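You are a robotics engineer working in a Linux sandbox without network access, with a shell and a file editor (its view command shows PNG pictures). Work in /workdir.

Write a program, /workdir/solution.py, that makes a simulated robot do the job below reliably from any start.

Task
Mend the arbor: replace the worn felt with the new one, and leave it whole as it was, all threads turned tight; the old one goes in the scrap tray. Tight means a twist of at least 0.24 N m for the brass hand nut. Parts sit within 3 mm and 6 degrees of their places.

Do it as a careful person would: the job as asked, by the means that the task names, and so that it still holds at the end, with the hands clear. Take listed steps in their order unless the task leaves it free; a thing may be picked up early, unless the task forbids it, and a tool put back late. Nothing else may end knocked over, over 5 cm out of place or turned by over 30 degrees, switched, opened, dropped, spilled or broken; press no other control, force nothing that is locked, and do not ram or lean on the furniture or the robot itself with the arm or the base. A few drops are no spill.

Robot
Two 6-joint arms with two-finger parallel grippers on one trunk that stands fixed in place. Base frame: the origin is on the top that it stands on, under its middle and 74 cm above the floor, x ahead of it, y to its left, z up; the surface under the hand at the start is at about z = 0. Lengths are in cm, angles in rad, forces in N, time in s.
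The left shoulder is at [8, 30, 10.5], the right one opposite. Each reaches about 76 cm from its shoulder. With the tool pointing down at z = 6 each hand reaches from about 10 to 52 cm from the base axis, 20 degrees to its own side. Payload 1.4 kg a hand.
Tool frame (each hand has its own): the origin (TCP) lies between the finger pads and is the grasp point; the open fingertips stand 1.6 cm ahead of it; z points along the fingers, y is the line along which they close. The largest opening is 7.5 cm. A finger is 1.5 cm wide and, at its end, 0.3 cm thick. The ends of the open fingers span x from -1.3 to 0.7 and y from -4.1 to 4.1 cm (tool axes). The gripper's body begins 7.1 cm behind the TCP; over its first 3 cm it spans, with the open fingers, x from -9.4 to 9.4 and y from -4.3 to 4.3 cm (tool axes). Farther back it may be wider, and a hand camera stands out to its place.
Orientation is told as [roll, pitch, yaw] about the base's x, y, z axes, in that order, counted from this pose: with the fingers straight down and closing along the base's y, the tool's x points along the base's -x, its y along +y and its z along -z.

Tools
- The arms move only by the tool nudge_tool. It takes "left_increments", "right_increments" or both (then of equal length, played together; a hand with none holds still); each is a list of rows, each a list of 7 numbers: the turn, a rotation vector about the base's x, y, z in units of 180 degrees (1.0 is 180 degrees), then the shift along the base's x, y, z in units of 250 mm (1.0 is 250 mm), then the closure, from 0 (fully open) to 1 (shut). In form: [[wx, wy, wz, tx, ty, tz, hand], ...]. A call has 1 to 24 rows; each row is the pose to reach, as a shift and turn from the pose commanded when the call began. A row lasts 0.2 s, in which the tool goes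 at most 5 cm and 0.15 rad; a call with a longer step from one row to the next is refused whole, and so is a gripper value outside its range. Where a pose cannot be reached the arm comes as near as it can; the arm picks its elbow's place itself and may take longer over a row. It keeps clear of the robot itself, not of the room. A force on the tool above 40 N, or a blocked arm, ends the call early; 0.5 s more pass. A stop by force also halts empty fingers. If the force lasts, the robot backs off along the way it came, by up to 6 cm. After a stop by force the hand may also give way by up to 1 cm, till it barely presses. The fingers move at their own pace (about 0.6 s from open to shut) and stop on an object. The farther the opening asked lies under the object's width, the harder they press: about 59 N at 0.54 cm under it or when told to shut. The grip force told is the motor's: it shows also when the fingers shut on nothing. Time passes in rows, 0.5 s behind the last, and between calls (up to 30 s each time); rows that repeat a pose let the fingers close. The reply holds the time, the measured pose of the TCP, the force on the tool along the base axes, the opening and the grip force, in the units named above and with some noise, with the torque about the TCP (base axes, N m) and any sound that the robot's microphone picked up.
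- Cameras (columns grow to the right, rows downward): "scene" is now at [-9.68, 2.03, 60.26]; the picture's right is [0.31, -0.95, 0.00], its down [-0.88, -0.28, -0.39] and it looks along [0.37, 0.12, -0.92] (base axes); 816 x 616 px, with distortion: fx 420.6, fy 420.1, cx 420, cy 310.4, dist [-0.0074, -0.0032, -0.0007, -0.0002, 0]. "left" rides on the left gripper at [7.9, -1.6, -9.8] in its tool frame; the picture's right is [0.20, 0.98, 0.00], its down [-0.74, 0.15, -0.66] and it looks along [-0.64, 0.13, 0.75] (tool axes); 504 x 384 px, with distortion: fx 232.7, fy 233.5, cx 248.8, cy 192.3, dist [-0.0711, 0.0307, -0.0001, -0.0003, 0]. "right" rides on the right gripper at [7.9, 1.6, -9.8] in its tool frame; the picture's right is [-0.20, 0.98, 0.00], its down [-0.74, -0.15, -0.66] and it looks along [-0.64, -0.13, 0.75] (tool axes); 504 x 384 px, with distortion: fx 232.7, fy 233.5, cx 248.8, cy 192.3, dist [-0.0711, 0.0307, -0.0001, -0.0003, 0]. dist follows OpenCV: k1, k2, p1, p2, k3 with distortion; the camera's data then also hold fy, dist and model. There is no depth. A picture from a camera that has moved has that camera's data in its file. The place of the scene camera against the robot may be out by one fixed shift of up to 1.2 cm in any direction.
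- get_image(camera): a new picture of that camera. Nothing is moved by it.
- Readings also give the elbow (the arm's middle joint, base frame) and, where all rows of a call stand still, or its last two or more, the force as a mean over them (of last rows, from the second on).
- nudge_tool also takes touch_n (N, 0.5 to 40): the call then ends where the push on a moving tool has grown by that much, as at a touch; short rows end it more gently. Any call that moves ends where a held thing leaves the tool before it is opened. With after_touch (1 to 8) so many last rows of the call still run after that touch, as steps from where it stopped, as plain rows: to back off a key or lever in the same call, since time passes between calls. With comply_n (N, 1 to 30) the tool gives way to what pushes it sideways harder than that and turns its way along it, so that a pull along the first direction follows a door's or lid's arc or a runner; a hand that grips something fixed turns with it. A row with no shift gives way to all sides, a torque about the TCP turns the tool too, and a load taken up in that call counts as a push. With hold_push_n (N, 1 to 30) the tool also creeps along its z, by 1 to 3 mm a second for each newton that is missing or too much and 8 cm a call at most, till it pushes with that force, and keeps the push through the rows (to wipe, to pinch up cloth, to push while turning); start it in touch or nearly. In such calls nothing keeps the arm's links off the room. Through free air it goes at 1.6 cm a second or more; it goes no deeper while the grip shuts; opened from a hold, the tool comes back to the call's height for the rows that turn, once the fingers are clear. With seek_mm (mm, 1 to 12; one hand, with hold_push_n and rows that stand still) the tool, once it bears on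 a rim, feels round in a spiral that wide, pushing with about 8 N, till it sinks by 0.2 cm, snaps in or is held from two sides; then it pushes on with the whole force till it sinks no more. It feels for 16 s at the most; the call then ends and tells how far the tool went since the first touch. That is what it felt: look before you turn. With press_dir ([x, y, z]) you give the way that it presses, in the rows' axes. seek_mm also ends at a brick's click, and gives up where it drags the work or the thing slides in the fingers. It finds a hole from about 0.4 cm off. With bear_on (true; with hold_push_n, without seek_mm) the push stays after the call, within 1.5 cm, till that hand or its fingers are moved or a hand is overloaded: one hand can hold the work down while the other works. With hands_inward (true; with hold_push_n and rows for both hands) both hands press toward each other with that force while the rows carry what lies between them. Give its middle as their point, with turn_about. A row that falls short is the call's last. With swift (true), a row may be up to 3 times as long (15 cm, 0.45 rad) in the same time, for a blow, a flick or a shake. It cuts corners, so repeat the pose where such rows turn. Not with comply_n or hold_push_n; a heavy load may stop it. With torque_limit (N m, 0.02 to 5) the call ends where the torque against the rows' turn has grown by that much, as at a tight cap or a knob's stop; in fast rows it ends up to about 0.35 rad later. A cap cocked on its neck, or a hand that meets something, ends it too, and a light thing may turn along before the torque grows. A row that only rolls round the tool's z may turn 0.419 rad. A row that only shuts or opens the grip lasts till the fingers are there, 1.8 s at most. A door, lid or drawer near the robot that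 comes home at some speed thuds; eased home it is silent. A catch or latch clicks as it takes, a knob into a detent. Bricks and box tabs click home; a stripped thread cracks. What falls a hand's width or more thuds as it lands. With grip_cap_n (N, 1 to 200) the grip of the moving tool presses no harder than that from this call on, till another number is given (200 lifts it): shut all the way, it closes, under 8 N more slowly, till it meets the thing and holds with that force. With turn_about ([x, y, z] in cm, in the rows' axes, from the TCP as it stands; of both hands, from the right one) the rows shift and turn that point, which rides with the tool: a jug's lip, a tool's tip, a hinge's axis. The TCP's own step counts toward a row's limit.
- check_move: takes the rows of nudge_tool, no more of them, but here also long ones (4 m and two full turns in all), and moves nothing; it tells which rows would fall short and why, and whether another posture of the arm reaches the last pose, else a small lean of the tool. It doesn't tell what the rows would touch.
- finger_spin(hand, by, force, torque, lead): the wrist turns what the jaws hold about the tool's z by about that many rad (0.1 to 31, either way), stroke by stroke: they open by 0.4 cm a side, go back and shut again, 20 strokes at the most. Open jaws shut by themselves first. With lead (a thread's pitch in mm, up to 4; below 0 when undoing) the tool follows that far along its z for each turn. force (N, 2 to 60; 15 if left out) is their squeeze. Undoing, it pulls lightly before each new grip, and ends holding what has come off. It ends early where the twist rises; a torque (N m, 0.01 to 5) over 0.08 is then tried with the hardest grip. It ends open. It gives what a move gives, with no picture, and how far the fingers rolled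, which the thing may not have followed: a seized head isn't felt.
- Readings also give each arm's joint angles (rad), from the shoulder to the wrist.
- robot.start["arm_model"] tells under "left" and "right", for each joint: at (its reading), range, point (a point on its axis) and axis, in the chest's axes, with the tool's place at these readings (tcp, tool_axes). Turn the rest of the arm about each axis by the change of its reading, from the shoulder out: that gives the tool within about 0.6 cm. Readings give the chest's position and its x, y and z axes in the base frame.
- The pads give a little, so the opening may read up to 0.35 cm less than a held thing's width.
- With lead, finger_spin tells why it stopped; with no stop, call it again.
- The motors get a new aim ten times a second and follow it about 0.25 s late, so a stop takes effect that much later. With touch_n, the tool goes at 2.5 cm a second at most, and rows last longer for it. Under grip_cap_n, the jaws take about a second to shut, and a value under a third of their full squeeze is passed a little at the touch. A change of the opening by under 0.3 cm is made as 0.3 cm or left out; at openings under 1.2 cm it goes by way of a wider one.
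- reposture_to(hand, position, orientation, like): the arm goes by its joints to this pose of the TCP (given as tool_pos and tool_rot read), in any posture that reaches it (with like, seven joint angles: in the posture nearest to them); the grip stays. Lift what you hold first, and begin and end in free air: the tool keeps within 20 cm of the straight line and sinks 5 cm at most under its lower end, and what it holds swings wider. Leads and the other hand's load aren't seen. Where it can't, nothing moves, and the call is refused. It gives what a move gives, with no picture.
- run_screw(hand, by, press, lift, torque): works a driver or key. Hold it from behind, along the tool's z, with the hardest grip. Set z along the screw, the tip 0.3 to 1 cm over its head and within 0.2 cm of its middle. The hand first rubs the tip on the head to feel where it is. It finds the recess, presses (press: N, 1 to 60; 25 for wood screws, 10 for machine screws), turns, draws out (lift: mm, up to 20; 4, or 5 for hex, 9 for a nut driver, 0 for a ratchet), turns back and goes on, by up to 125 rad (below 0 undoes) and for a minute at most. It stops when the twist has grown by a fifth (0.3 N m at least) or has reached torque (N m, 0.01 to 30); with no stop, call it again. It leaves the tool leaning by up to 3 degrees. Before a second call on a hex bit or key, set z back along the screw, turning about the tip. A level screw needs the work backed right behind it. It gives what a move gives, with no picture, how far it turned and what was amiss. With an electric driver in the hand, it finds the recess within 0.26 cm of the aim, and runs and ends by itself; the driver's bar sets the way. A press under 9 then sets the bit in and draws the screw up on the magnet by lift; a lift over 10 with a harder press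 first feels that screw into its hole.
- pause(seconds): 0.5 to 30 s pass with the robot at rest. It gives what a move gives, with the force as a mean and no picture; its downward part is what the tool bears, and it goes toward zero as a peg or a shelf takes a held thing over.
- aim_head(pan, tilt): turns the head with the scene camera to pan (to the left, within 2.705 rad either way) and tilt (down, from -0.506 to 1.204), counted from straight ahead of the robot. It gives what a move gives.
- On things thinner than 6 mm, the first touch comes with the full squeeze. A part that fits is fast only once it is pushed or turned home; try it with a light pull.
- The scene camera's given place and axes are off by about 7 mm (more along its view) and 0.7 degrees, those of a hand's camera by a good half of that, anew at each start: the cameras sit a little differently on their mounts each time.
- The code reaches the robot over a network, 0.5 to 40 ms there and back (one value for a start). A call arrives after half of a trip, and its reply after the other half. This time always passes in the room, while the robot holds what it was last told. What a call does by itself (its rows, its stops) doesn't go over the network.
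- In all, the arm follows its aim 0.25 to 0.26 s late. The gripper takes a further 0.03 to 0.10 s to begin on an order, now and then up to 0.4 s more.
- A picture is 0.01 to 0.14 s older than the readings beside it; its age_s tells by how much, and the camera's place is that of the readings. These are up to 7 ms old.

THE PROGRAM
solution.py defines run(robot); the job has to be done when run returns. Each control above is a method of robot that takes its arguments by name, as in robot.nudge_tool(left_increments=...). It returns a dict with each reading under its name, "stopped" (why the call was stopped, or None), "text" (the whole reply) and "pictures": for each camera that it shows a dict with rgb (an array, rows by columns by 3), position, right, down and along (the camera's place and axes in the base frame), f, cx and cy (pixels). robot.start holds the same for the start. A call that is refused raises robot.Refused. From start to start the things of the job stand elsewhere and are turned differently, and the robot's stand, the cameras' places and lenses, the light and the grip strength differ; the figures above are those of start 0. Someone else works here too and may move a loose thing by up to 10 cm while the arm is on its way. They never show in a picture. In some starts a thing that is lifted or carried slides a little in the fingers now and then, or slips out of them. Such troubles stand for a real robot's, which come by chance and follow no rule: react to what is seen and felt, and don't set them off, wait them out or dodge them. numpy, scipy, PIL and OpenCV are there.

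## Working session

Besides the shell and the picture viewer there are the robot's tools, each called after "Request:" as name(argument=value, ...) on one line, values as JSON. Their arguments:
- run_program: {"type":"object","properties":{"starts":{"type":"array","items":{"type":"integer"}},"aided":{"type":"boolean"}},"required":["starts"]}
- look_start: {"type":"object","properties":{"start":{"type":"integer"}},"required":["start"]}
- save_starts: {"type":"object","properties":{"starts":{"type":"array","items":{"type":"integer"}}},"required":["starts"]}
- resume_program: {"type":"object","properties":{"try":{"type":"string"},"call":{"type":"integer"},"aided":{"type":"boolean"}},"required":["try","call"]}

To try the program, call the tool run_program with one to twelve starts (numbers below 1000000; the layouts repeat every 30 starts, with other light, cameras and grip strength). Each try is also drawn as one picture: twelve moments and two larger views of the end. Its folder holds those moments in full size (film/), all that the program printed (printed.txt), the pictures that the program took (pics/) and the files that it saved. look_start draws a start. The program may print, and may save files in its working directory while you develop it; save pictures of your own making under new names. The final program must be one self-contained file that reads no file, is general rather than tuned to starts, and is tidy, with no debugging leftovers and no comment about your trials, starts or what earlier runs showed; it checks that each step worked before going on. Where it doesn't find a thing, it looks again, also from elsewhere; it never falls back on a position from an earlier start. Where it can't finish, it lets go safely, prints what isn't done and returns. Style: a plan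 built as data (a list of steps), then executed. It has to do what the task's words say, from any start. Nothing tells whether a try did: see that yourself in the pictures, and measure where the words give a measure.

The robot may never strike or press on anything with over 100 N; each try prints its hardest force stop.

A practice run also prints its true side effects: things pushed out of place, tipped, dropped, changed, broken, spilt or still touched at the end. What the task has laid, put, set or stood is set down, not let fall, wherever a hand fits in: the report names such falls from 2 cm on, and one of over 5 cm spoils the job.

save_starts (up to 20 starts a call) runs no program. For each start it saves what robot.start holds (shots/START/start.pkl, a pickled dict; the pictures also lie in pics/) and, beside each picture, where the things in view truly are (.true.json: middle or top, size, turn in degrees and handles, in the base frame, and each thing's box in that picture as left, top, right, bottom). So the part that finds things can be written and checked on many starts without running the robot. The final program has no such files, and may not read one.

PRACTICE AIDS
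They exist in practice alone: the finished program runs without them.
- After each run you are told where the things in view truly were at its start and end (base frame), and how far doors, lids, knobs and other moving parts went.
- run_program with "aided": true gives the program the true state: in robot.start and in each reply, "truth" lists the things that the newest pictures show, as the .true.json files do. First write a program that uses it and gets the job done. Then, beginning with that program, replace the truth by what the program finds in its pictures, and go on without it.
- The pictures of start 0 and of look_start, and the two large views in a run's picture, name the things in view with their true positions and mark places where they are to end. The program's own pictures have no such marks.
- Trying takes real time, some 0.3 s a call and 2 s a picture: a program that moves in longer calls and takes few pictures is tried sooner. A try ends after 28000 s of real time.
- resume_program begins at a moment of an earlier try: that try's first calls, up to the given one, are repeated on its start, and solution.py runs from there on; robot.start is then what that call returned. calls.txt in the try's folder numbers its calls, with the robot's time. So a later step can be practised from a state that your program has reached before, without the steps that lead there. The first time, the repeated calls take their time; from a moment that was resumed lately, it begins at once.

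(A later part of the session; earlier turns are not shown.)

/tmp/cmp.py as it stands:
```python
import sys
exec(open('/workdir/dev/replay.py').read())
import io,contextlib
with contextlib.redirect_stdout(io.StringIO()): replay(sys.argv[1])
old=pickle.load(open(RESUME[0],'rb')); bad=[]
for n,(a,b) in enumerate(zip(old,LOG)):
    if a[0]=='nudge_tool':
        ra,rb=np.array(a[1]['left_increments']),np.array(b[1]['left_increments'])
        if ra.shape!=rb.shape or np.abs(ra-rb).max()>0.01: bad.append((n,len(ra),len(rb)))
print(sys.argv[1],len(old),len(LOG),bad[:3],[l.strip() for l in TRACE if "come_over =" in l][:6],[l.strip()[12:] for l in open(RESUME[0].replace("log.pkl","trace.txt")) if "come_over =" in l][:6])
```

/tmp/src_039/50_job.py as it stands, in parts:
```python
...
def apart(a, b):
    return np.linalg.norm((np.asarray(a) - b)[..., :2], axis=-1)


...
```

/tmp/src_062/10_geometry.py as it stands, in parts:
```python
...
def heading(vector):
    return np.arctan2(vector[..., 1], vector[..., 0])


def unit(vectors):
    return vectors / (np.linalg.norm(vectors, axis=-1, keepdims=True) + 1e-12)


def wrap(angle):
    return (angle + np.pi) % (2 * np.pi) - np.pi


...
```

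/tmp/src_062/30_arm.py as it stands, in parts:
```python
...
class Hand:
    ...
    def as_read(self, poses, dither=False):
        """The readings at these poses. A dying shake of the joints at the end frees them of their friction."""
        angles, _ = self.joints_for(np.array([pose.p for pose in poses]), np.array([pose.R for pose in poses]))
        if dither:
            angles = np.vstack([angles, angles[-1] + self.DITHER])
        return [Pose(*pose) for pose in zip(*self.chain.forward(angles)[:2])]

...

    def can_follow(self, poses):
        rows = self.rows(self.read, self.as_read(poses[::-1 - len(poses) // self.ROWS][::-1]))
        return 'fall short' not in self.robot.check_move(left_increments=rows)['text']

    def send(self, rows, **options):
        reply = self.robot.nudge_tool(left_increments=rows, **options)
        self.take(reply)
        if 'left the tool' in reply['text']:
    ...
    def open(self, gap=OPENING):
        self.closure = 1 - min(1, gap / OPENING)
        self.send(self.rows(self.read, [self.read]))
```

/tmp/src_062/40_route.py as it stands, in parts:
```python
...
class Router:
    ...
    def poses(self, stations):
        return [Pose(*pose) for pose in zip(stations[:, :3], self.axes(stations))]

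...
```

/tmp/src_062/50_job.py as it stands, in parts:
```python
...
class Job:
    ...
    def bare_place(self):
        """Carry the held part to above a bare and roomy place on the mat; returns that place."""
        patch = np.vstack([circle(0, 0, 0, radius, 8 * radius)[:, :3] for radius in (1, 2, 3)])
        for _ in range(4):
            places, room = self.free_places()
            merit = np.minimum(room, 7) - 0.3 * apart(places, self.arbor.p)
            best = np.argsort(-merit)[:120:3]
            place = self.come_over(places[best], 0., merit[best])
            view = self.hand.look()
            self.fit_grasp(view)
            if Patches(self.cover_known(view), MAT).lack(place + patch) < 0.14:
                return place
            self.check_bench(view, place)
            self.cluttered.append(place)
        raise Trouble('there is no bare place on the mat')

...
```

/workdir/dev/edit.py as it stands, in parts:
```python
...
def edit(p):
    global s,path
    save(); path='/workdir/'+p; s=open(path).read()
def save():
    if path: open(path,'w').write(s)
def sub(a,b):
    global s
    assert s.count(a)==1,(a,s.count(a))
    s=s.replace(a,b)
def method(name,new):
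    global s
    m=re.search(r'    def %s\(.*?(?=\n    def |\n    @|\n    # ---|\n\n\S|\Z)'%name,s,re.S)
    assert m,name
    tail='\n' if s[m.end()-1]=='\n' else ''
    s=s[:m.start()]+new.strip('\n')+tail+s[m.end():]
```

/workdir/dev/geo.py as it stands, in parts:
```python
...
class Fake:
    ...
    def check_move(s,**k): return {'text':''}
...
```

```bash
cd /workdir; cat > /tmp/e.py <<'E'
exec(open('/workdir/dev/edit.py').read())
edit('src/30_arm.py')
method('can_follow', '''    def can_follow(self, poses):
        rows = np.array(self.rows(self.read, self.as_read(poses[::-1 - len(poses) // self.ROWS][::-1])))
        for before, turn in zip(rows[:, :3], rows[1:, :3]):
            if np.linalg.norm(turn - before) > 1:  # past half a turn, the check needs the turn told the long way round
                turn -= 2 * unit(turn)
        return 'fall short' not in self.robot.check_move(left_increments=rows.tolist())['text']
''')
save()
edit('src/50_job.py')
sub('''        """Carry the held part to above a bare and roomy place on the mat; returns that place."""''',
'''        """Carry the held part to above a bare and roomy place on the mat; returns that place.

        Better are those not in line with the arbor and another part, so that no part is carried over another.
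        """''')
sub('''            merit = np.minimum(room, 7) - 0.3 * apart(places, self.arbor.p)
''','''            merit, bearings = np.minimum(room, 7) - 0.3 * apart(places, self.arbor.p), heading(places - self.arbor.p)
            for pose in self.loose.values():
                merit += 8 * np.minimum(np.abs(wrap(bearings - heading(pose.p - self.arbor.p))), 0.45)
''')
save()
E
python3 /tmp/e.py; sed -i 's/^print(sys.argv\[1\],len(old)/print(sys.argv[1],[t["centre"][:2] for t in old[0][2]["truth"] if t["name"]=="new felt"],len(old)/' /tmp/cmp.py; (ls runs | grep "^062") | timeout 570 xargs -P 2 -n 1 python3 /tmp/cmp.py | sed "s/come_over = //g; s/  */ /g; s/'//g"
```

```text
062_start2023 [[10.9, 8.8]] 376 119 [(111, 18, 13), (113, 4, 10), (114, 5, 24)] [[21. 20. 0.], [14. 18. 0.]] [[21. 20. 0.], [21. 29. 0.], [15.19 -9.85 0.4 ]]
062_start2024 [[9.5, 15.0]] 357 111 [(110, 18, 24)] [[17. 21. 0.]] [[17. 21. 0.], [19. 31. 0.], [15.17 -9.66 0.4 ]]
062_start2022 [[26.2, -0.5]] 395 395 [] [[19. 20. 0.], [28. 19. 0.], [15.16 -9.81 0.4 ], [30. 9. 0.]] [[19. 20. 0.], [28. 19. 0.], [15.16 -9.81 0.4 ], [30. 9. 0.]]
062_start2026 [[20.2, 22.0]] 384 384 [] [[30. 3. 0.], [ 6. 10. 0.], [15.1 -9.78 0.4 ], [ 14.66 -10.49 0.4 ]] [[30. 3. 0.], [ 6. 10. 0.], [15.1 -9.78 0.4 ], [ 14.66 -10.49 0.4 ]]
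062_start2027 [[22.9, 29.7]] 373 373 [] [[16. 19. 0.], [ 5. 11. 0.], [15.16 -9.99 0.4 ]] [[16. 19. 0.], [ 5. 11. 0.], [15.16 -9.99 0.4 ]]
062_start2025 [[24.6, 24.1]] 162 162 [] [[17. 19. 0.]] [[17. 19. 0.]]
062_start2029 [[2.6, 10.6]] 431 120 [(112, 16, 14), (114, 3, 4), (115, 4, 16)] [[16. 19. 0.], [17. 22. 0.]] [[16. 19. 0.], [19. 26. 0.], [16. 19. 0.], [22. 27. 0.], [15.19 -9.98 0.4 ]]
062_start2028 [[17.6, 19.5]] 523 523 [] [[29. -2. 0.], [ 6. 11. 0.], [29. 7. 0.], [15.24 -9.7 0.4 ]] [[29. -2. 0.], [ 6. 11. 0.], [29. 7. 0.], [15.24 -9.7 0.4 ]]
062_start2030 [[9.9, 10.1]] 416 176 [(170, 19, 9), (172, 4, 22), (173, 5, 24)] [[21. 20. 0.], [21. 20. 0.], [28. -2. 0.]] [[21. 20. 0.], [21. 20. 0.], [21. 29. 0.], [14.67 -9.85 0.4 ]]
062_start2031 [[8.8, 10.5]] 343 105 [(104, 18, 24)] [[18. 20. 0.]] [[18. 20. 0.], [22. 29. 0.], [15.11 -9.93 0.4 ], [ 6. 11. 0.]]
062_start2032 [[1.0, 15.0]] 394 394 [] [[19. 20. 0.], [28. 19. 0.], [15.18 -9.95 0.4 ]] [[19. 20. 0.], [28. 19. 0.], [15.18 -9.95 0.4 ]]
062_start2033 [[19.3, 20.7]] 396 396 [] [[ 5. 11. 0.], [28. 26. 0.], [ 15.15 -10.02 0.4 ]] [[ 5. 11. 0.], [28. 26. 0.], [ 15.15 -10.02 0.4 ]]
```

```bash
cd /workdir && ls && ls runs | tail -5 && wc -l src/* && cat dev/build.sh && cat dev/resume.sh && cat dev/wrap.py
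```

```text
dev
pics
runs
shots
solution.py
src
start0
v
062_start2029
062_start2030
062_start2031
062_start2032
062_start2033
  281 src/10_geometry.py
  227 src/20_vision.py
  137 src/25_find.py
  210 src/30_arm.py
  156 src/40_route.py
  656 src/50_job.py
   42 src/60_plan.py
 1709 total
#!/bin/bash
# build.sh [experiment]: sources (+ experiment) + wrapper -> solution.py ; build.sh final: sources only
cd /workdir
if [ "$1" = final ]; then cat src/*.py > solution.py; elif [ -n "$1" ]; then cat src/[1-5]*.py dev/$1.py dev/wrap.py > solution.py; else cat src/*.py dev/wrap.py > solution.py; fi
python3 -m py_compile solution.py && wc -l solution.py; rm -rf __pycache__
#!/bin/bash
# resume.sh RUN CALL : make the built solution replay that run's log up to the call
cd /workdir; d=$(ls -d runs/$1* | tail -1)
sed -i "s#^RESUME = None#RESUME = ('/workdir/$d/log.pkl', $2)#" solution.py; grep -n "^$2 " $d/calls.txt; tail -1 $d/calls.txt


# ======== development wrapper
import pickle, time, traceback, sys
np.set_printoptions(precision=2, suppress=True, linewidth=200)
LOG, TRACE, TRUTH = [], [], {}
RESUME = None
UNDO = False
DROPS, DROP_RATE = 2, 0.014
def say(*a):
    TRACE.append(' '.join(str(x) for x in a))
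class Logged:
    def __init__(s, robot):
        s.robot, s.start, s.Refused = robot, robot.start, robot.Refused
        s.old = pickle.load(open(RESUME[0], 'rb'))[:RESUME[1] + 1] if RESUME else []
        if s.old: s.start = s.old[0][2]
        LOG.append(('start', {}, s.start))
    def maybe_drop(s, kw):
        job, rows = JOBS[0] if JOBS else None, kw['left_increments']
        if 'rng' not in vars(s): s.rng, s.drops = np.random.default_rng(), 0
        if job and job.held and job.held not in job.stack and s.drops < DROPS and rows[-1][6] == 1 and len(rows) > 1 and job.hand.tool.p[2] > 2:
            hits = np.flatnonzero(s.rng.random(len(rows)) < DROP_RATE * (0.3 if np.linalg.norm(rows[-1][3:6]) < 0.08 else 1))
            if len(hits):
                k = hits[0]; s.drops += 1
                new = [list(r) for r in rows[:k + 3]]
                for r in new[k:]: r[6] = max(0, 1 - (job.hand.gap + 1.2) / 7.5)
                r = s.robot.nudge_tool(left_increments=new)
                r = s.robot.pause(seconds=1.); r['text'] += '\nDROPPED: the held thing left the tool'; r['stopped'] = 'left the tool'
                return r
        return s.robot.nudge_tool(**kw)
    def __getattr__(s, name):
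        def call(**kw):
            if len(LOG) < len(s.old):
                assert s.old[len(LOG)][0] == name, (len(LOG), name, s.old[len(LOG)][0]); r = s.old[len(LOG)][2]
            else: r = s.maybe_drop(kw) if name == 'nudge_tool' else getattr(s.robot, name)(**kw)
            LOG.append((name, kw, r))
            for t in r.get('truth', []): TRUTH[t['name']] = t
            if name == 'nudge_tool':
                rows = kw['left_increments']; e = np.array(rows[-1])
                extra = [l for l in r['text'].split('\n') if not l.startswith(('right', 'left_', 'chest', 'head', 't:', 'left joints'))]
                say(' ' * DEPTH[0], '#%d' % (len(LOG) - 1), 't%.0f' % r['t'], 'n%d' % len(rows), 'd', e[3:6] * 25, 'w%.2f' % (e[2] * np.pi), '->', np.array(r['left_tool_pos']), 'yaw%.3f' % r['left_tool_rot'][2], 'F', r['left_force'], 'Mz', r['left_moment'][2], 'gap', r['left_finger_gap'], *extra)
            elif name == 'get_image':
                tr = [(t['name'][:5], t['centre'], t['tilt']) for t in r.get('truth', []) if t['name'] in ('brass hand nut', 'steel flange', 'worn felt', 'new felt')]
                if tr != LAST[0]: say(' ' * DEPTH[0], '#%d' % (len(LOG) - 1), 'pic', kw['camera'], [t for t in tr if t not in LAST[0]])
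                else: say(' ' * DEPTH[0], '#%d' % (len(LOG) - 1), 'pic', kw['camera'])
                LAST[0] = tr
            elif name == 'check_move' and 'short' in r['text']: say(' ' * DEPTH[0], 'check', r['text'][:130])
            return r
        return call
DEPTH, LAST, FITS = [0], [[]], []
def brief(x):
    if isinstance(x, Part): return x.name
    if isinstance(x, Pose): return '%s tilt%s' % (x.p, np.degrees(x.R[:2, 2]).round(1))
    if isinstance(x, (tuple, list)) and len(x) < 5: return '(' + ','.join(brief(y) for y in x) + ')'
    if isinstance(x, np.ndarray): return str(x) if x.size < 7 else 'array'
    if isinstance(x, float): return '%.2f' % x
    return str(x) if isinstance(x, (int, str, bool, np.bool_, type(None))) else '.'
def traced(cls, name, quiet):
    f = getattr(cls, name)
    def g(self, *a, **k):
        if not quiet: say(' ' * DEPTH[0] + name, *map(brief, a))
        DEPTH[0] += 1; n = len(FITS)
        try: r = f(self, *a, **k)
        except Trouble as e:
            if not getattr(e, 'said', 0): say(' ' * DEPTH[0], 'TROUBLE in', name, e, FITS[n:][-3:]); e.said = 1
            raise
        finally: DEPTH[0] -= 1
        if name == 'check_grasp': say(' ' * DEPTH[0] + ' grasp', brief(self.grasp), FITS[n:][-3:])
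        elif name == 'sight_arbor': say(' ' * DEPTH[0] + ' arbor', brief(self.arbor.inverse @ r), FITS[n:][-3:], 'tool', self.hand.tool.p)
        elif name == 'gauge': say(' ' * DEPTH[0] + ' gauge %.2f' % self.stack.get(a[0], -1), max(FITS[n + 1:]), 'of', len(FITS) - n - 1)
        elif r is not None and name != 'steer': say(' ' * DEPTH[0] + name, '=', brief(r))
        return r
    setattr(cls, name, g)
for _n, _f in list(vars(Job).items()):
    if type(_f).__name__ == 'function' and _n not in ('__init__', 'solids', 'router', 'tool_for', 'on_axis', 'cover_known', 'overviews', 'spot_tray', 'confirm', 'in_tray', 'is_hooked', 'is_seated', 'regauge', 'locate', 'bare_place', 'overview', 'aim_over_spindle', 'cover_held', 'views', 'try_travel', 'rise_to', 'spot', 'check_bench', 'free_places', 'fetch'):
        traced(Job, _n, _n in ('check_grasp', 'sight_arbor', 'steer', 'gauge', 'let_go', 'grip'))
JOBS = []
_init = Job.__init__
def _noted_init(self, r): _init(self, r); JOBS.append(self)
Job.__init__ = _noted_init
_fit = View.fit
def _logged_fit(self, outline, *a, **k):
    r = _fit(self, outline, *a, **k); FITS.append((round(r.support, 2), r.count)); SHOWN.append((len(LOG) - 1, self, outline, r)) if KEEP else None
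    return r
View.fit = _logged_fit; SHOWN, KEEP = [], False
_find_part = find_part
def find_part(*a, **k):
    n = len(FITS); r = _find_part(*a, **k)
    if len(FITS) > n and (r or a[-1][-1] is not FLAT): say(' ' * DEPTH[0] + ' find', a[1].name, r and '%s axis%s' % (middle_of(a[1], r), r.R[:, 2]), sorted(FITS[n:])[::-1][:3], len(FITS) - n)
    return r
_run = run
def run(robot):
    t = time.time()
    try:
        _run(Logged(robot))
        if UNDO and JOBS[0].is_seated(NUT) and NEW_FELT in JOBS[0].stack:
            job = JOBS[0]; say('UNDO TEST'); job.robot.pause(seconds=5); job.regrip_nut(job.roll, HARDEST_GRIP); ms = []; y0 = TRUTH.get('brass hand nut', {}).get('yaw'); job.hand.rise(0.8, pace=.3)
            for _ in range(18):
                job.turn_nut(0.02); ms.append(job.hand.moment[2])
                if ms[-1] < -0.5: break
            job.hand.picture(); print('undo', min(ms), len(ms), 'nut', y0, TRUTH.get('brass hand nut', {}).get('yaw'), 'twists', sum(l.lstrip().startswith('twist_nut =') for l in TRACE)); job.let_go(); job.withdraw()
    except Exception: say(traceback.format_exc()); print(traceback.format_exc()[-200:])
    finally:
        if not KEEP:
            pickle.dump(LOG, open('log.pkl', 'wb')); open('trace.txt', 'w').write('\n'.join(TRACE) + '\n')
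        print('calls', len(LOG), 'real', round(time.time() - t), 'cpu', round(time.process_time()), 'troubles', [l.strip()[:90] for l in TRACE if 'TROUBLE' in l][:6])
```

```bash
cd /workdir && cat src/50_job.py
```

```text
# ---------------------------------------------------------------- the job

GRIP_X = -0.15  # where along the tool's x a part is taken
SOFT_GRIP, FIRM_GRIP, HARDEST_GRIP = 8, 50, 150  # caps on the squeeze; the last is above what the fingers can do
HOVER = 16.8  # at this height the hand is clear of the arbor
REACH = 46.  # from the shoulder
PICKING_LEANS = np.array([0, -0.35, 0.35, -0.7, 0.7])
LEAN_LIMIT = 0.7
TOPPLE = 0.9  # a part that is let go with less tilt than this falls flat
STROKE = 3.2  # the nut's turn between two grips
THREAD_START = 13.05  # the height of the nut's underside where the thread takes
SEAT_TOLERANCE = 0.33
ENTRY_OFFSETS = (0, 0), (0.17, 0), (-0.17, 0), (0, 0.17), (0, -0.17)
RUNNING_TORQUE = 0.25
BEARING, PULLING = 0.9, -1.2  # how far under its place the soft arm is sent to load the nut
# The torque (N m as read, with the wrist's friction; below 0 undoing), the load, and how far the fingers may roll.
TWISTS = (0.65, BEARING, 0.7), (-0.42, PULLING, 0.35), (0.6, 0., 0.7)


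def grasp_of(part, depth=None, tilt=0.):
    """A part's top face in the tool frame, with the fingertips so far down its side."""
    square = Pose(np.array([GRIP_X, 0, FINGER_REACH - (depth or part.grip_depth)]), TOOL_DOWN)
    return square.moved(0, tilt * SIDEWAYS, middle_of(part, square))


def is_hooked(pose):
    """Whether a loose part hangs on the spindle's end."""
    return pose.p[2] > NEW_FELT.seat


def entry_way():
    """Shifts that lead down onto the spindle's end, round it in a spiral and back to its middle."""
    rows = np.arange(24)
    radius, depth = np.interp(rows, [3, 11, 18, 23], [0, 0.5, 0.5, 0]), np.interp(rows, [-1, 3, 23], [0, 0.6, 0.95])
    return np.c_[radius * np.cos(0.9 * rows), radius * np.sin(0.9 * rows), -depth]


def nearness(stations, other):
    return 2 * np.exp(-(Router.apart(stations, other) / 2.5) ** 2)


class Job:
    """What is known of the bench, and the things that the hand can do there."""

    def __init__(self, robot):
        self.robot, self.hand = robot, Hand(robot)
        self.shoulder = self.hand.chain.points[0] * [1, 1, 0]
        self.arbor = self.tray = self.leaflet = None
        self.scene_shift = np.zeros(3)
        self.stack = {part: part.seat + part.height for part in (WORN_FELT, FLANGE, NUT)}  # the heights of their tops
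        self.loose = {}  # the poses of the parts that lie about
        self.held = self.grasp = None  # the part in the fingers, and its pose in the tool frame
        self.cluttered = []  # places at which the mat was not bare
        self.doubted = []  # places of what looked like a part but was out of reach
        self.tried = []  # stations from which a part was to be taken

    # ------------------------------------------------------------ looking

    def overview(self):
        """A view from the head. The foot of its mast, which is the base frame's origin, shows how the camera's place is off."""
        view = View(take_picture(self.robot, 'scene'))
        guesses = [view.slid(mast_outline, upright(height * UP), 22)[0] for height in (0, -1.2, 1.2, -2.4, 2.4)]
        foot = best_of(view.fit(mast_outline, upright([0, 0, 0]), spread(1.5, 0.002, height=1.2), guess) for guess in guesses)
        if foot.support > 0.55:
            self.scene_shift = -foot.pose.p
        view.pose = view.pose.moved(self.scene_shift)
        view.mat = view.commonest_tint(grid((0, 28), (-20, 28), 0.7))
        return view

    def cover_known(self, view):
        """Leave out what the leaflet, the arbor and the held part hide."""
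        view.cover(view.in_field(self.leaflet(leaflet_face())))
        if not any(is_hooked(pose) for pose in self.loose.values()):
            view.cover(self.arbor(np.vstack([circle(0, 0, z, COLLAR_RADIUS, 12)[:, :3] for z in (2, NEW_FELT.seat)])))
            for part, top in self.stack.items():
                cover_part(view, part, self.arbor @ upright(top * UP))
        return self.cover_held(view)

    def cover_held(self, view):
        if self.held:
            cover_part(view, self.held, self.hand.tool @ self.grasp)
        return view

    def overviews(self):
        """Views from the head, turned one way after another."""
        yield self.overview()
        pan, tilt = self.robot.start['head pan, tilt']
        for turn, lift in ((-0.35, 0), (0.35, 0), (0, 0.2), (0, 0)):
            self.robot.aim_head(pan=pan + turn, tilt=tilt - lift)
            yield self.overview()

    def survey(self):
        """Find the arbor, the tray and the leaflet that stands behind them."""
        for view in self.overviews():
            found = [find(view, looks, BENCH) for looks in (arbor_looks(self.stack), TRAY_LOOKS, LEAFLET_LOOKS)]
            if all(found):
                self.arbor, self.tray, self.leaflet = found
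                self.spot(NEW_FELT, self.cover_known(view), BENCH)
                return
        raise Trouble('the arbor, the tray or the leaflet is not in sight')

    def free_places(self):
        """Places on the mat, and how far each is from the nearest thing, the bench's edge or the end of the arm's reach."""
        places = grid(*BENCH, 1.)
        room = [distance(solid, places) for solid in self.solids()] + [apart(places, place) for place in self.cluttered]
        room = np.min([*room, places[:, 0] - BENCH[0][0], REACH - apart(places, self.shoulder)], 0)
        return places[room > 3], room[room > 3]

    def spot(self, part, view, area, hooked=False, attitudes=(FLAT, ON_EDGE, LEANING)):
        """Note how a loose part lies, if it shows in this area: on the mat, or hooked on the spindle's end."""
        others = [middle_of(other, pose) for other, pose in self.loose.items() if other is not part]
        taken = [*others, *self.doubted, *self.leaflet(under_leaflet())]
        floor = hooked * (SPINDLE_TOP + 0.4 - part.radius) * UP
        lowered = view.from_pose(view.pose.moved(-floor))
        found = find_part(lowered, part, area, taken, self.solids(part), [LEANING] if hooked else attitudes)
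        if found:
            self.loose[part] = found.moved(floor)
        return bool(found)

    def spot_tray(self, view, area):
        found = find(view, TRAY_LOOKS, area)
        if found:
            self.tray = found
        return bool(found)

    def views(self):
        """Views of the bench from one place after another."""
        yield self.hand.look()
        yield self.overview()
        for place in (self.hand.tool.p, self.arbor.p, (self.arbor.p + self.shoulder) / 2 + [6, 3, 0], self.tray.p):
            for roll in (0, 1.5, -1.5):
                if any(self.try_travel([*place[:2], height, roll]) for height in (HOVER, 13, 10)):
                    yield self.hand.look()
            yield self.overview()
        yield from self.overviews()

    def locate(self, part):
        """Look for a part, unless it is known where it is."""
        if part is self.held or part in self.stack or part in self.loose:
            return
        if apart(self.hand.tool.p, self.arbor.p) < 7 and self.on_spindle(part):
            return
        if not (any(self.spot(part, self.cover_known(view), BENCH) for view in self.views()) or self.on_spindle(part)):
            self.doubted.clear()
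            raise Trouble(f'the {part.name} is nowhere to be seen')

    def on_spindle(self, part):
        """Look whether a part has come to rest on the spindle, level or cocked."""
        self.travel([*self.arbor.p[:2], HOVER + 0.3, 0])
        level = self.gauge(part, np.arange(part.seat, SPINDLE_TOP + 0.3, 0.3) + part.height)
        return bool(level) or self.spot(part, self.hand.look(), around(self.arbor.p, 2), hooked=True)

    def confirm(self, part, view):
        """Make sure that a loose part lies where it should; if not, it counts as lost."""
        known = self.loose.pop(part)
        if not self.spot(part, view, around(middle_of(part, known), 2.5), is_hooked(known)):
            raise Trouble(f'the {part.name} is not where it should be')
        axis = self.loose[part].R[:, 2]
        if abs(axis[2]) < 0.5 and axis @ known.R[:, 2] < 0:  # on edge its two faces are hard to tell apart
            self.loose[part] = turned_over(part, self.loose[part])

    def check_bench(self, view, place, without=None):
        """Make sure that no loose part has been moved to near this place."""
        for part, known in list(self.loose.items()):
            if part not in (WORN_FELT, without) and self.spot(part, view, around(place, 9), attitudes=[FLAT]):
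                if apart(self.loose[part].p, known.p) > 2:
                    raise Trouble(f'the {part.name} has been moved')
                self.loose[part] = known

    def calibrate(self):
        """Learn where the camera sits on the hand, and how the arm's readings are off, from above the arbor."""
        self.hand.open()
        toward = unit(self.shoulder - self.arbor.p)
        stations = [[*(self.arbor.p + back * toward)[:2], HOVER, roll] for back, roll in ((4, 0), (2, 0.7), (2, -0.7), (0, 0))]
        if not any(self.try_travel(station, room=0.) and self.first_sighting() for station in stations):
            raise Trouble('the hand does not see its fingers and the arbor')
        for roll in (1.4, -1.4):
            self.travel([*self.arbor.p[:2], HOVER, roll])
            self.sight_arbor(self.hand.look(), SPINDLE_TOP + 1)

    def first_sighting(self):
        """Find the fingers and the arbor in the hand's picture, with no earlier sighting to go by; returns whether both show."""
        hand = self.hand
        fingers = fit_camera_mount(hand.picture(), hand.told_mount, hand.gap)
        if fingers.support < 0.6:
            return False
        hand.mount = fingers.pose
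        view = hand.look()
        hand.mat = view.mat = view.commonest_tint(self.free_places()[0])
        plate = arbor_looks(self.stack)._replace(yaws=[heading(self.arbor.R[:, 0])])
        fit = best_of(fit_arbor_afresh(view, self.stack, guess) for guess, _ in likely_places(view, plate, around(self.arbor.p, 5)))
        if fit.support < 0.6:
            return False
        hand.sightings.clear()
        hand.learn(self.arbor @ fit.pose.inverse @ hand.tool)
        return True

    def sight_arbor(self, view, below=NEW_FELT.seat + 0.1):
        """The arbor's pose as the hand sees it from where it is, by its edges below this height."""
        hand, outline = self.hand, arbor_outline(self.stack, high=below)
        start = self.cover_held(view).slid(outline, self.arbor, 5)[0]
        fit = view.fit(outline, self.arbor, spread(0.15, 0.006), start, hand.tool.p)
        if fit.support < 0.5:
            raise Unseen('the arbor does not look as it should')
        true_tool = self.arbor @ fit.pose.inverse @ hand.tool
        if not self.held:
            hand.learn(true_tool)
        return hand.tool @ true_tool.inverse @ self.arbor

    def gauge(self, part, tops):
        """See how high the topmost part sits on the spindle, near one of these heights. Returns the arbor's pose, or None."""
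        view = self.hand.look()
        arbor = self.sight_arbor(view) if self.stack else self.sight_arbor(view, COLLAR_TOP)
        view, rim = view.from_pose(self.hand.tool @ self.hand.mount), circle(0, 0, -RIM_BEVEL, part.radius, 64)
        play = spread(0.05, 0.01, height=0.3)
        fit = best_of(view.fit(lambda eye: rim, arbor @ upright(top * UP), play, reaches=(5, 4, 3, 2, 2)) for top in tops)
        if fit.support < 0.48:
            return None
        self.stack[part] = arbor.inverse(fit.pose.p)[2]
        return arbor

    def regauge(self, part):
        """The same for a part that should be there; if it is not, it counts as lost."""
        arbor = self.gauge(part, self.stack[part] + np.array([0, -0.3, 0.3]))
        if not arbor:
            del self.stack[part]
            raise Trouble(f'the {part.name} does not show in its place on the spindle')
        return arbor

    def fit_grasp(self, view):
        """See how the held part lies in the fingers; returns whether that is plain."""
        hand, part = self.hand, self.held
        if hand.gap < 1.6 * part.radius:
            raise Slip(f'the {part.name} is no longer in the fingers')
        local = View(view.picture, hand.mount)
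        cover_hand(local, upright([0, 0, 0]), hand.gap)
        outline = part_outline(part, min(1, (hand.gap + 0.15) / (2 * part.radius)) if part.soft else 1)

        def fit_near(guess, radius, tilt):
            return local.fit(outline, guess, [0.4, 0.02, 0.3, 0.003, tilt, 0.003], local.slid(outline, guess, radius)[0])
        fit = fit_near(self.grasp, 6, 0.08)
        if fit.support < 0.65:
            guesses = [self.grasp.moved([0, 0, sag], [0, tilt, 0]) for sag in (0, 0.5) for tilt in (-0.3, -0.15, 0, 0.15, 0.3)]
            fit = best_of([fit, *(fit_near(guess, 20, 0.08) for guess in guesses)])
        if fit.support < 0.45:
            return False
        if np.linalg.norm(self.grasp.way_to(fit.pose)[1]) < 0.05:
            fit = fit_near(Pose(fit.pose.p, self.grasp.R), 2, 0.003)
        self.grasp = fit.pose
        return True

    def check_grasp(self):
        """A new view, in which the held part has to show plainly."""
        view = self.hand.look()
        if not self.fit_grasp(view):
            raise Askew(f'the {self.held.name} lies askew in the fingers')
        return view

    # ------------------------------------------------------------ getting about

    @property
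    def roll(self):
        return self.router().station(self.hand.tool)[3]

    @property
    def slant(self):
        return tilt_in(np.eye(3), self.grasp.R[:, 2])

    def solids(self, without=None):
        """All that the hand has to keep clear of."""
        x, y, z = TRAY
        board = self.leaflet.moved(0, LEAFLET_LEAN * self.leaflet.R[:, 1])
        solids = [box(self.arbor, [0, 0, BOLT_TOP / 2], [*PLATE[:2], BOLT_TOP / 2]), Solid(upright(self.shoulder), *ARM_FOOT),
                  box(board, [0.3, 0, 0], [1.1, LEAFLET_HALF_WIDTH + 0.3, LEAFLET_LENGTH]),
                  box(board, [8, 0, 0], [8, LEAFLET_STRUT_HALF_WIDTH, LEAFLET_LENGTH]), BEYOND_BENCH]
        for side in (-1, 1):
            solids += [box(self.tray, [side * x, 0, z / 2], [0.4, y, z / 2]), box(self.tray, [0, side * y, z / 2], [x, 0.4, z / 2])]
        solids += [post([0, 0], *step) for step in MAST[1:]] + [post(self.shoulder, *step) for step in SHOULDER]
        solids += [post(self.arbor.p, *step) for step in ((3, 2.6), (NEW_FELT.seat, COLLAR_RADIUS), (SPINDLE_TOP, 1.5))]
        solids += [post(self.arbor.p, top, part.radius) for part, top in self.stack.items()]
        return solids + [post(middle_of(part, pose), rims_of(part, pose)[:, 2].max(), part.radius)
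                         for part, pose in self.loose.items() if part is not without]

    def router(self, gap=None, without=None):
        shape = hand_shape(self.hand.gap if gap is None else gap)
        if self.held:
            shape = np.vstack([shape, rims_of(self.held, self.grasp, (0.5, 1))])
< truncated lines 290-346 >
...if self.hand.tool.p[2] < height - 0.3:
            self.hand.rise(height - self.hand.tool.p[2], pace=pace)

    # ------------------------------------------------------------ taking and laying down

    def grip(self, part, depth=None, axis=UP, force=None):
        self.hand.shut(force or (SOFT_GRIP if part.soft else FIRM_GRIP))
        if not 0.8 < self.hand.gap / (2 * part.radius) < 1.04:
            raise Trouble(f'the fingers did not close on the {part.name}')
        self.held, self.grasp = part, grasp_of(part, depth, tilt_in(self.hand.tool.R, axis))

    def let_go(self):
        self.hand.open(2 * self.held.radius + 1.3)
        self.held = self.grasp = None

    def fetch(self, part):
        """Get a part into the fingers, upright, from wherever it is."""
        self.locate(part)
        if part in self.loose:
            self.pick_up(part)
        elif part in self.stack:
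            self.unscrew() if part is NUT else self.take_off(part)
        if abs(self.slant) > 0.17:
            raise Askew(f'the {part.name} lies slanted in the fingers')

    def lift_off(self):
        del self.stack[self.held]
        self.rise_to(HOVER, 0.8)
        self.check_grasp()

    def take_off(self, part):
        hand, grasp = self.hand, grasp_of(part)
        hand.open()
        self.travel([*self.arbor.p[:2], HOVER, 0])
        self.steer(lambda: self.on_axis(self.sight_arbor(hand.look()), self.stack[part] - part.height, part, grasp, 0), 0.1)
        self.grip(part)
        self.lift_off()

    def come_to_pick(self, part):
        """Go to above a loose part, turned so that the fingers can close across it; returns the station and the depth."""
        router, lying = self.router(without=part), self.loose[part]
        choices = product(np.linspace(-ROLL_LIMIT, ROLL_LIMIT, 39), PICKING_LEANS, (part.grip_depth, 0.8))
        rolls, leans, depths = np.array(list(choices)).T
        stations = np.c_[np.tile(middle_of(part, lying), (len(rolls), 1)), rolls, leans]
        axes = router.axes(stations)
        stations[:, :3] -= np.einsum('nij,nj->ni', axes, [middle_of(part, grasp_of(part, depth)) for depth in depths])
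        skew, slant = np.abs(axes[:, :, 1] @ lying.R[:, 2]), np.abs(tilt_in(axes, lying.R[:, 2]))
        facing = np.abs(axes @ unit(self.hand.mount.p) @ lying.R[:, 2])
        merit = depths - 5 * np.abs(leans) - 8 * np.maximum(0, slant - LEAN_LIMIT - TOPPLE) - 8 * skew + 5 * np.minimum(facing, 0.5)
        merit -= sum(nearness(stations, other) for other in self.tried)
        square = np.flatnonzero(skew < 0.3)
        best = square[self.come_above(stations[square], router, merit[square])]
        self.tried.append(stations[best])
        return stations[best], depths[best]

    def pick_up(self, part):
        hand = self.hand
        hand.open(2 * part.radius + 1.7)
        station, depth = self.come_to_pick(part)
        axes, height, seeming = self.router().axes(station[None])[0], hand.tool.p[2], self.loose[part].R[:, 2]

        def aim(above):
            view = self.cover_known(hand.look())
            self.check_bench(view, station, part)
            self.confirm(part, view)
            if seeming @ self.loose[part].R[:, 2] < 0.92:
                raise Trouble(f'the {part.name} lies otherwise than it seemed')
            return self.tool_for(middle_of(part, self.loose[part]) + above * UP, middle_of(part, grasp_of(part, depth)), axes)
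        clear = rims_of(part, self.loose[part])[:, 2].max() + FINGER_REACH + 0.5 - station[2]
        hand.go(self.steer(lambda: aim(clear), 0.15).moved(-clear * UP), pace=0.6)
        hand.go(aim(0), pace=0.6)
        self.grip(part, depth, self.loose[part].R[:, 2])
        del self.loose[part]
        self.rise_to(height)
        self.check_grasp()

    def come_over(self, places, floor, merit=0.):
        """Carry the held part, as upright as can be, to above the best of these places; returns that place.

        Better are those at which a hand that points straight down has room to take it again.
        """
        router, lean = self.router(OPENING), np.clip(-self.slant, -LEAN_LIMIT, LEAN_LIMIT)
        height = floor - (rims_of(self.held, self.grasp) @ pointing_down(0., lean).T)[:, 2].min()
        rolls = np.linspace(-1.6, 1.6, 9)
        stations = np.array([[*place[:2], height, roll, lean] for place in places for roll in rolls])
        room = router.clearance(stations * [1, 1, 1, 1, 0]).reshape(len(places), -1).max(1)
        best = self.come_above(stations, router, np.repeat(merit + 4 * np.minimum(room, 1.), len(rolls)))
        return np.array([*stations[best, :2], floor])

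    def set_down(self, place):
        """Lower the held part until it rests at this place, let go, and see that it lies there."""
        hand, part, height = self.hand, self.held, self.hand.tool.p[2]
        axes = pointing_down(heading(-hand.tool.R[:, 0]), np.clip(-self.slant, -LEAN_LIMIT, LEAN_LIMIT))
        goal = self.tool_for(place, middle_of(part, self.grasp), axes)
        goal = goal.moved((place[2] - rims_of(part, goal @ self.grasp)[:, 2].min()) * UP)
        hand.go(goal.moved(UP), pace=1.5)
        hand.go(goal.moved(-0.15 * UP), pace=0.3)
        self.loose[part] = goal @ self.grasp
        self.let_go()
        self.rise_to(height, 1.5)
        self.confirm(part, self.cover_known(hand.look()))

    def bare_place(self):
        """Carry the held part to above a bare and roomy place on the mat; returns that place.

        Better are those not in line with the arbor and another part, so that no part is carried over another.
        """
        patch = np.vstack([circle(0, 0, 0, radius, 8 * radius)[:, :3] for radius in (1, 2, 3)])
        for _ in range(4):
            places, room = self.free_places()
            merit, bearings = np.minimum(room, 7) - 0.3 * apart(places, self.arbor.p), heading(places - self.arbor.p)
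            for pose in self.loose.values():
                merit += 8 * np.minimum(np.abs(wrap(bearings - heading(pose.p - self.arbor.p))), 0.45)
            best = np.argsort(-merit)[:120:3]
            place = self.come_over(places[best], 0., merit[best])
            view = self.hand.look()
            self.fit_grasp(view)
            if Patches(self.cover_known(view), MAT).lack(place + patch) < 0.14:
                return place
            self.check_bench(view, place)
            self.cluttered.append(place)
        raise Trouble('there is no bare place on the mat')

    def lay_aside(self, part):
        self.fetch(part)
        self.set_down(self.bare_place())

    def in_tray(self, part):
        return part in self.loose and np.all(np.abs(self.tray.inverse(self.loose[part].p)[:2]) < TRAY[:2] - part.radius / 2)

    def scrap(self, part):
        try:
            self.fetch(part)
        except OutOfReach:
            if self.in_tray(part):
                return
            raise
        place = self.come_over([self.tray.p], TRAY_FLOOR)
        if not self.spot_tray(self.cover_known(self.check_grasp()), around(place, 2.5)):
            any(self.spot_tray(self.cover_known(view), BENCH) for view in self.views())
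            raise Trouble('the tray is not where it was')
        self.set_down(self.tray(TRAY_FLOOR * UP))

    # ------------------------------------------------------------ the spindle

    def aim_over_spindle(self, underside, roll):
        arbor = self.sight_arbor(self.check_grasp())
        return self.on_axis(arbor, underside, self.held, self.grasp, roll)

    def enter_spindle(self, roll):
        """Bring the held part's hole onto the spindle's end, circling with a light push as it comes down."""
        hand = self.hand
        self.travel([*self.arbor.p[:2], HOVER + 0.3, roll])
        for offset in ENTRY_OFFSETS:
            self.steer(lambda: self.aim_over_spindle(SPINDLE_TOP + 0.35, roll) @ upright([*offset, 0]), 0.08, 5)
            start = hand.tool
            hand.go(*(start.moved(way) for way in entry_way()))
            if hand.tool.way_to(self.aim_over_spindle(SPINDLE_TOP - 0.18, roll))[0][2] > 0:
                return
            hand.rise(1., pace=0.4)
        raise Askew(f'the {self.held.name} does not go onto the spindle')

    def is_seated(self, part):
        return part in self.stack and abs(self.stack[part] - part.height - part.seat) < SEAT_TOLERANCE

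    def slip_on(self, part):
        """Slide a part down the spindle, and see that it sits on its seat."""
        self.fetch(part)
        self.enter_spindle(0)
        self.hand.go(self.on_axis(self.arbor, part.seat - 0.1, part, self.grasp, 0), pace=0.4)
        self.let_go()
        self.stack[part] = part.seat + part.height
        self.rise_to(self.stack[part] + 3.5, 1.5)
        self.regauge(part)
        if not self.is_seated(part):
            raise Trouble(f'the {part.name} is not on its seat')
        self.stack[part] = part.seat + part.height
        self.rise_to(HOVER, 1.5)

    # ------------------------------------------------------------ the thread

    def turn_nut(self, angle, sink=0., step=0.14, **options):
        """Turn the held nut about its axis, following the thread. Returns why it stopped early."""
        start = self.hand.tool
        hub = start(self.grasp.p)
        poses = [start.moved((share * angle * THREAD_PITCH / (2 * np.pi) - sink) * UP, share * angle * UP, hub)
                 for share in np.linspace(0, 1, 1 + int(np.ceil(abs(angle) / step)))[1:]]
        stopped = self.hand.follow(poses, **options)
        turned = wrap(start.way_to(self.hand.tool)[1][2] - angle / 2) + angle / 2
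        self.stack[NUT] = max(NUT.seat + NUT.height, self.stack[NUT] + turned * THREAD_PITCH / (2 * np.pi))
        return stopped

    def regrip_nut(self, roll, force=FIRM_GRIP):
        """Open, roll the hand to here, see how high the nut is, and take it again."""
        hand, grasp = self.hand, grasp_of(NUT)
        if self.held:
            self.let_go()
        if apart(hand.tool.p, self.arbor.p) < 0.6 and hand.tool.p[2] < self.stack[NUT] + FINGER_REACH:
            rolls = np.linspace(self.roll, roll, 2 + int(abs(roll - self.roll) / 0.143))[1:]
            hand.go(*(self.on_axis(self.arbor, self.stack[NUT] - NUT.height, NUT, grasp, between) for between in rolls))
        else:
            hand.open()
            self.travel([*self.arbor.p[:2], HOVER + 0.3, roll])
        for _ in range(3):
            arbor = self.regauge(NUT)
            goal = self.on_axis(arbor, self.stack[NUT] - NUT.height, NUT, grasp, roll)
            miss = np.linalg.norm(goal.p - hand.tool.p)
            if miss > 0.12:
                hand.go(goal, pace=1.)
            if miss < 0.5:
                break
        self.grip(NUT, force=force)

    def nut_comes_off(self):
        """Pull lightly; the hand goes back if the nut stays."""
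        hand, start = self.hand, self.hand.tool
        hand.rise(-PULLING, pace=0.3)
        if hand.tool.p[2] - start.p[2] > 0.5:
            return True
        hand.rise(PULLING, pace=0.4)
        return False

    def unscrew(self):
        for _ in range(24):
            self.regrip_nut(-STROKE / 2)
            self.turn_nut(STROKE)
            if self.stack[NUT] - NUT.height > THREAD_START - 0.15 and self.nut_comes_off():
                return self.lift_off()
        raise Trouble('the nut does not come off')

    def screw_on(self, part):
        """Start the nut on the thread, unless it is on, and run it down until it stops on its seat."""
        self.locate(part)
        if part not in self.stack:
            self.fetch(part)
            self.enter_spindle(STROKE / 2)
            self.stack[part] = THREAD_START + part.height
            self.turn_nut(-STROKE)
            if self.nut_comes_off():
                self.lift_off()
                raise Trouble('the thread has not taken')
        for _ in range(24):
            self.regrip_nut(STROKE / 2)
            if not self.is_seated(part):
                self.turn_nut(-STROKE, 0.1, torque_limit=RUNNING_TORQUE)
            elif self.turn_nut(-STROKE, BEARING, 0.05, torque_limit=RUNNING_TORQUE):
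                return
        raise Trouble('the nut does not run down to its seat')

    def ease_nut(self):
        """Undo the nut by a turn and run it down anew."""
        for _ in range(2):
            self.regrip_nut(-STROKE / 2)
            self.turn_nut(STROKE, BEARING)
        self.screw_on(NUT)

    def twist_nut(self, torque, load, play):
        """Take the nut anew and turn it by small steps until it bears this torque; returns whether it did so within the play."""
        hand = self.hand
        self.regrip_nut(self.roll if -0.9 < self.roll < 1.3 else 0.5, HARDEST_GRIP)
        start = self.roll
        if load:
            hand.rise(-load, pace=0.3)
        for _ in range(45):
            self.turn_nut(-0.02 * np.sign(torque))
            if hand.moment[2] / torque > 1 or abs(self.roll - start) > play:
                break
        stood = hand.moment[2] / torque > 1
        self.let_go()
        return stood

    def tighten(self, part):
        """Draw the nut up while bearing down on it, prove under a pull that it does not come undone, and draw it up once more."""
        if not self.is_seated(part):
            self.screw_on(part)
        if not all([self.twist_nut(*twist) for twist in TWISTS]):
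            raise Jammed('the nut does not stay tight')

    # ------------------------------------------------------------ ending and mending

    def withdraw(self):
        """Take the hand to the roomiest place in front of its shoulder."""
        self.hand.open()
        self.rise_to(HOVER + 0.5)
        places, router = self.shoulder + grid((14, 22), (-10, 0), 2, HOVER), self.router()
        stations = np.pad(places, ((0, 0), (0, 2)))
        self.travel(max(stations[router.reachable(stations)], key=lambda station: router.clearance(station[None]))[:4])

    def recover(self, trouble, wanted=None):
        """Come back to a state from which a step can be tried again."""
        hand, part = self.hand, self.held
        if part and (part in self.stack or hand.gap < 1.6 * part.radius or isinstance(trouble, Slip)):
            self.let_go()
        if not self.held:
            hand.open()
        if self.arbor:
            self.rise_to(HOVER + 0.3 if apart(hand.tool.p, self.arbor.p) < 3 else TRAVEL_HEIGHTS[0])
        if isinstance(trouble, Askew) and self.held:
            self.set_down(self.bare_place())
        if isinstance(trouble, OutOfReach) and wanted in self.loose:  # it may be something else that looks like it
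            self.doubted.append(self.loose.pop(wanted).p)
        if isinstance(trouble, Unseen):
            self.calibrate()
        if isinstance(trouble, Jammed):
            self.ease_nut()

    def give_up(self):
        """Lay down what the hand holds, and take the hand away from it."""
        for _ in range(3):
            with suppress(Trouble, self.robot.Refused):
                return self.recover(Askew())
```

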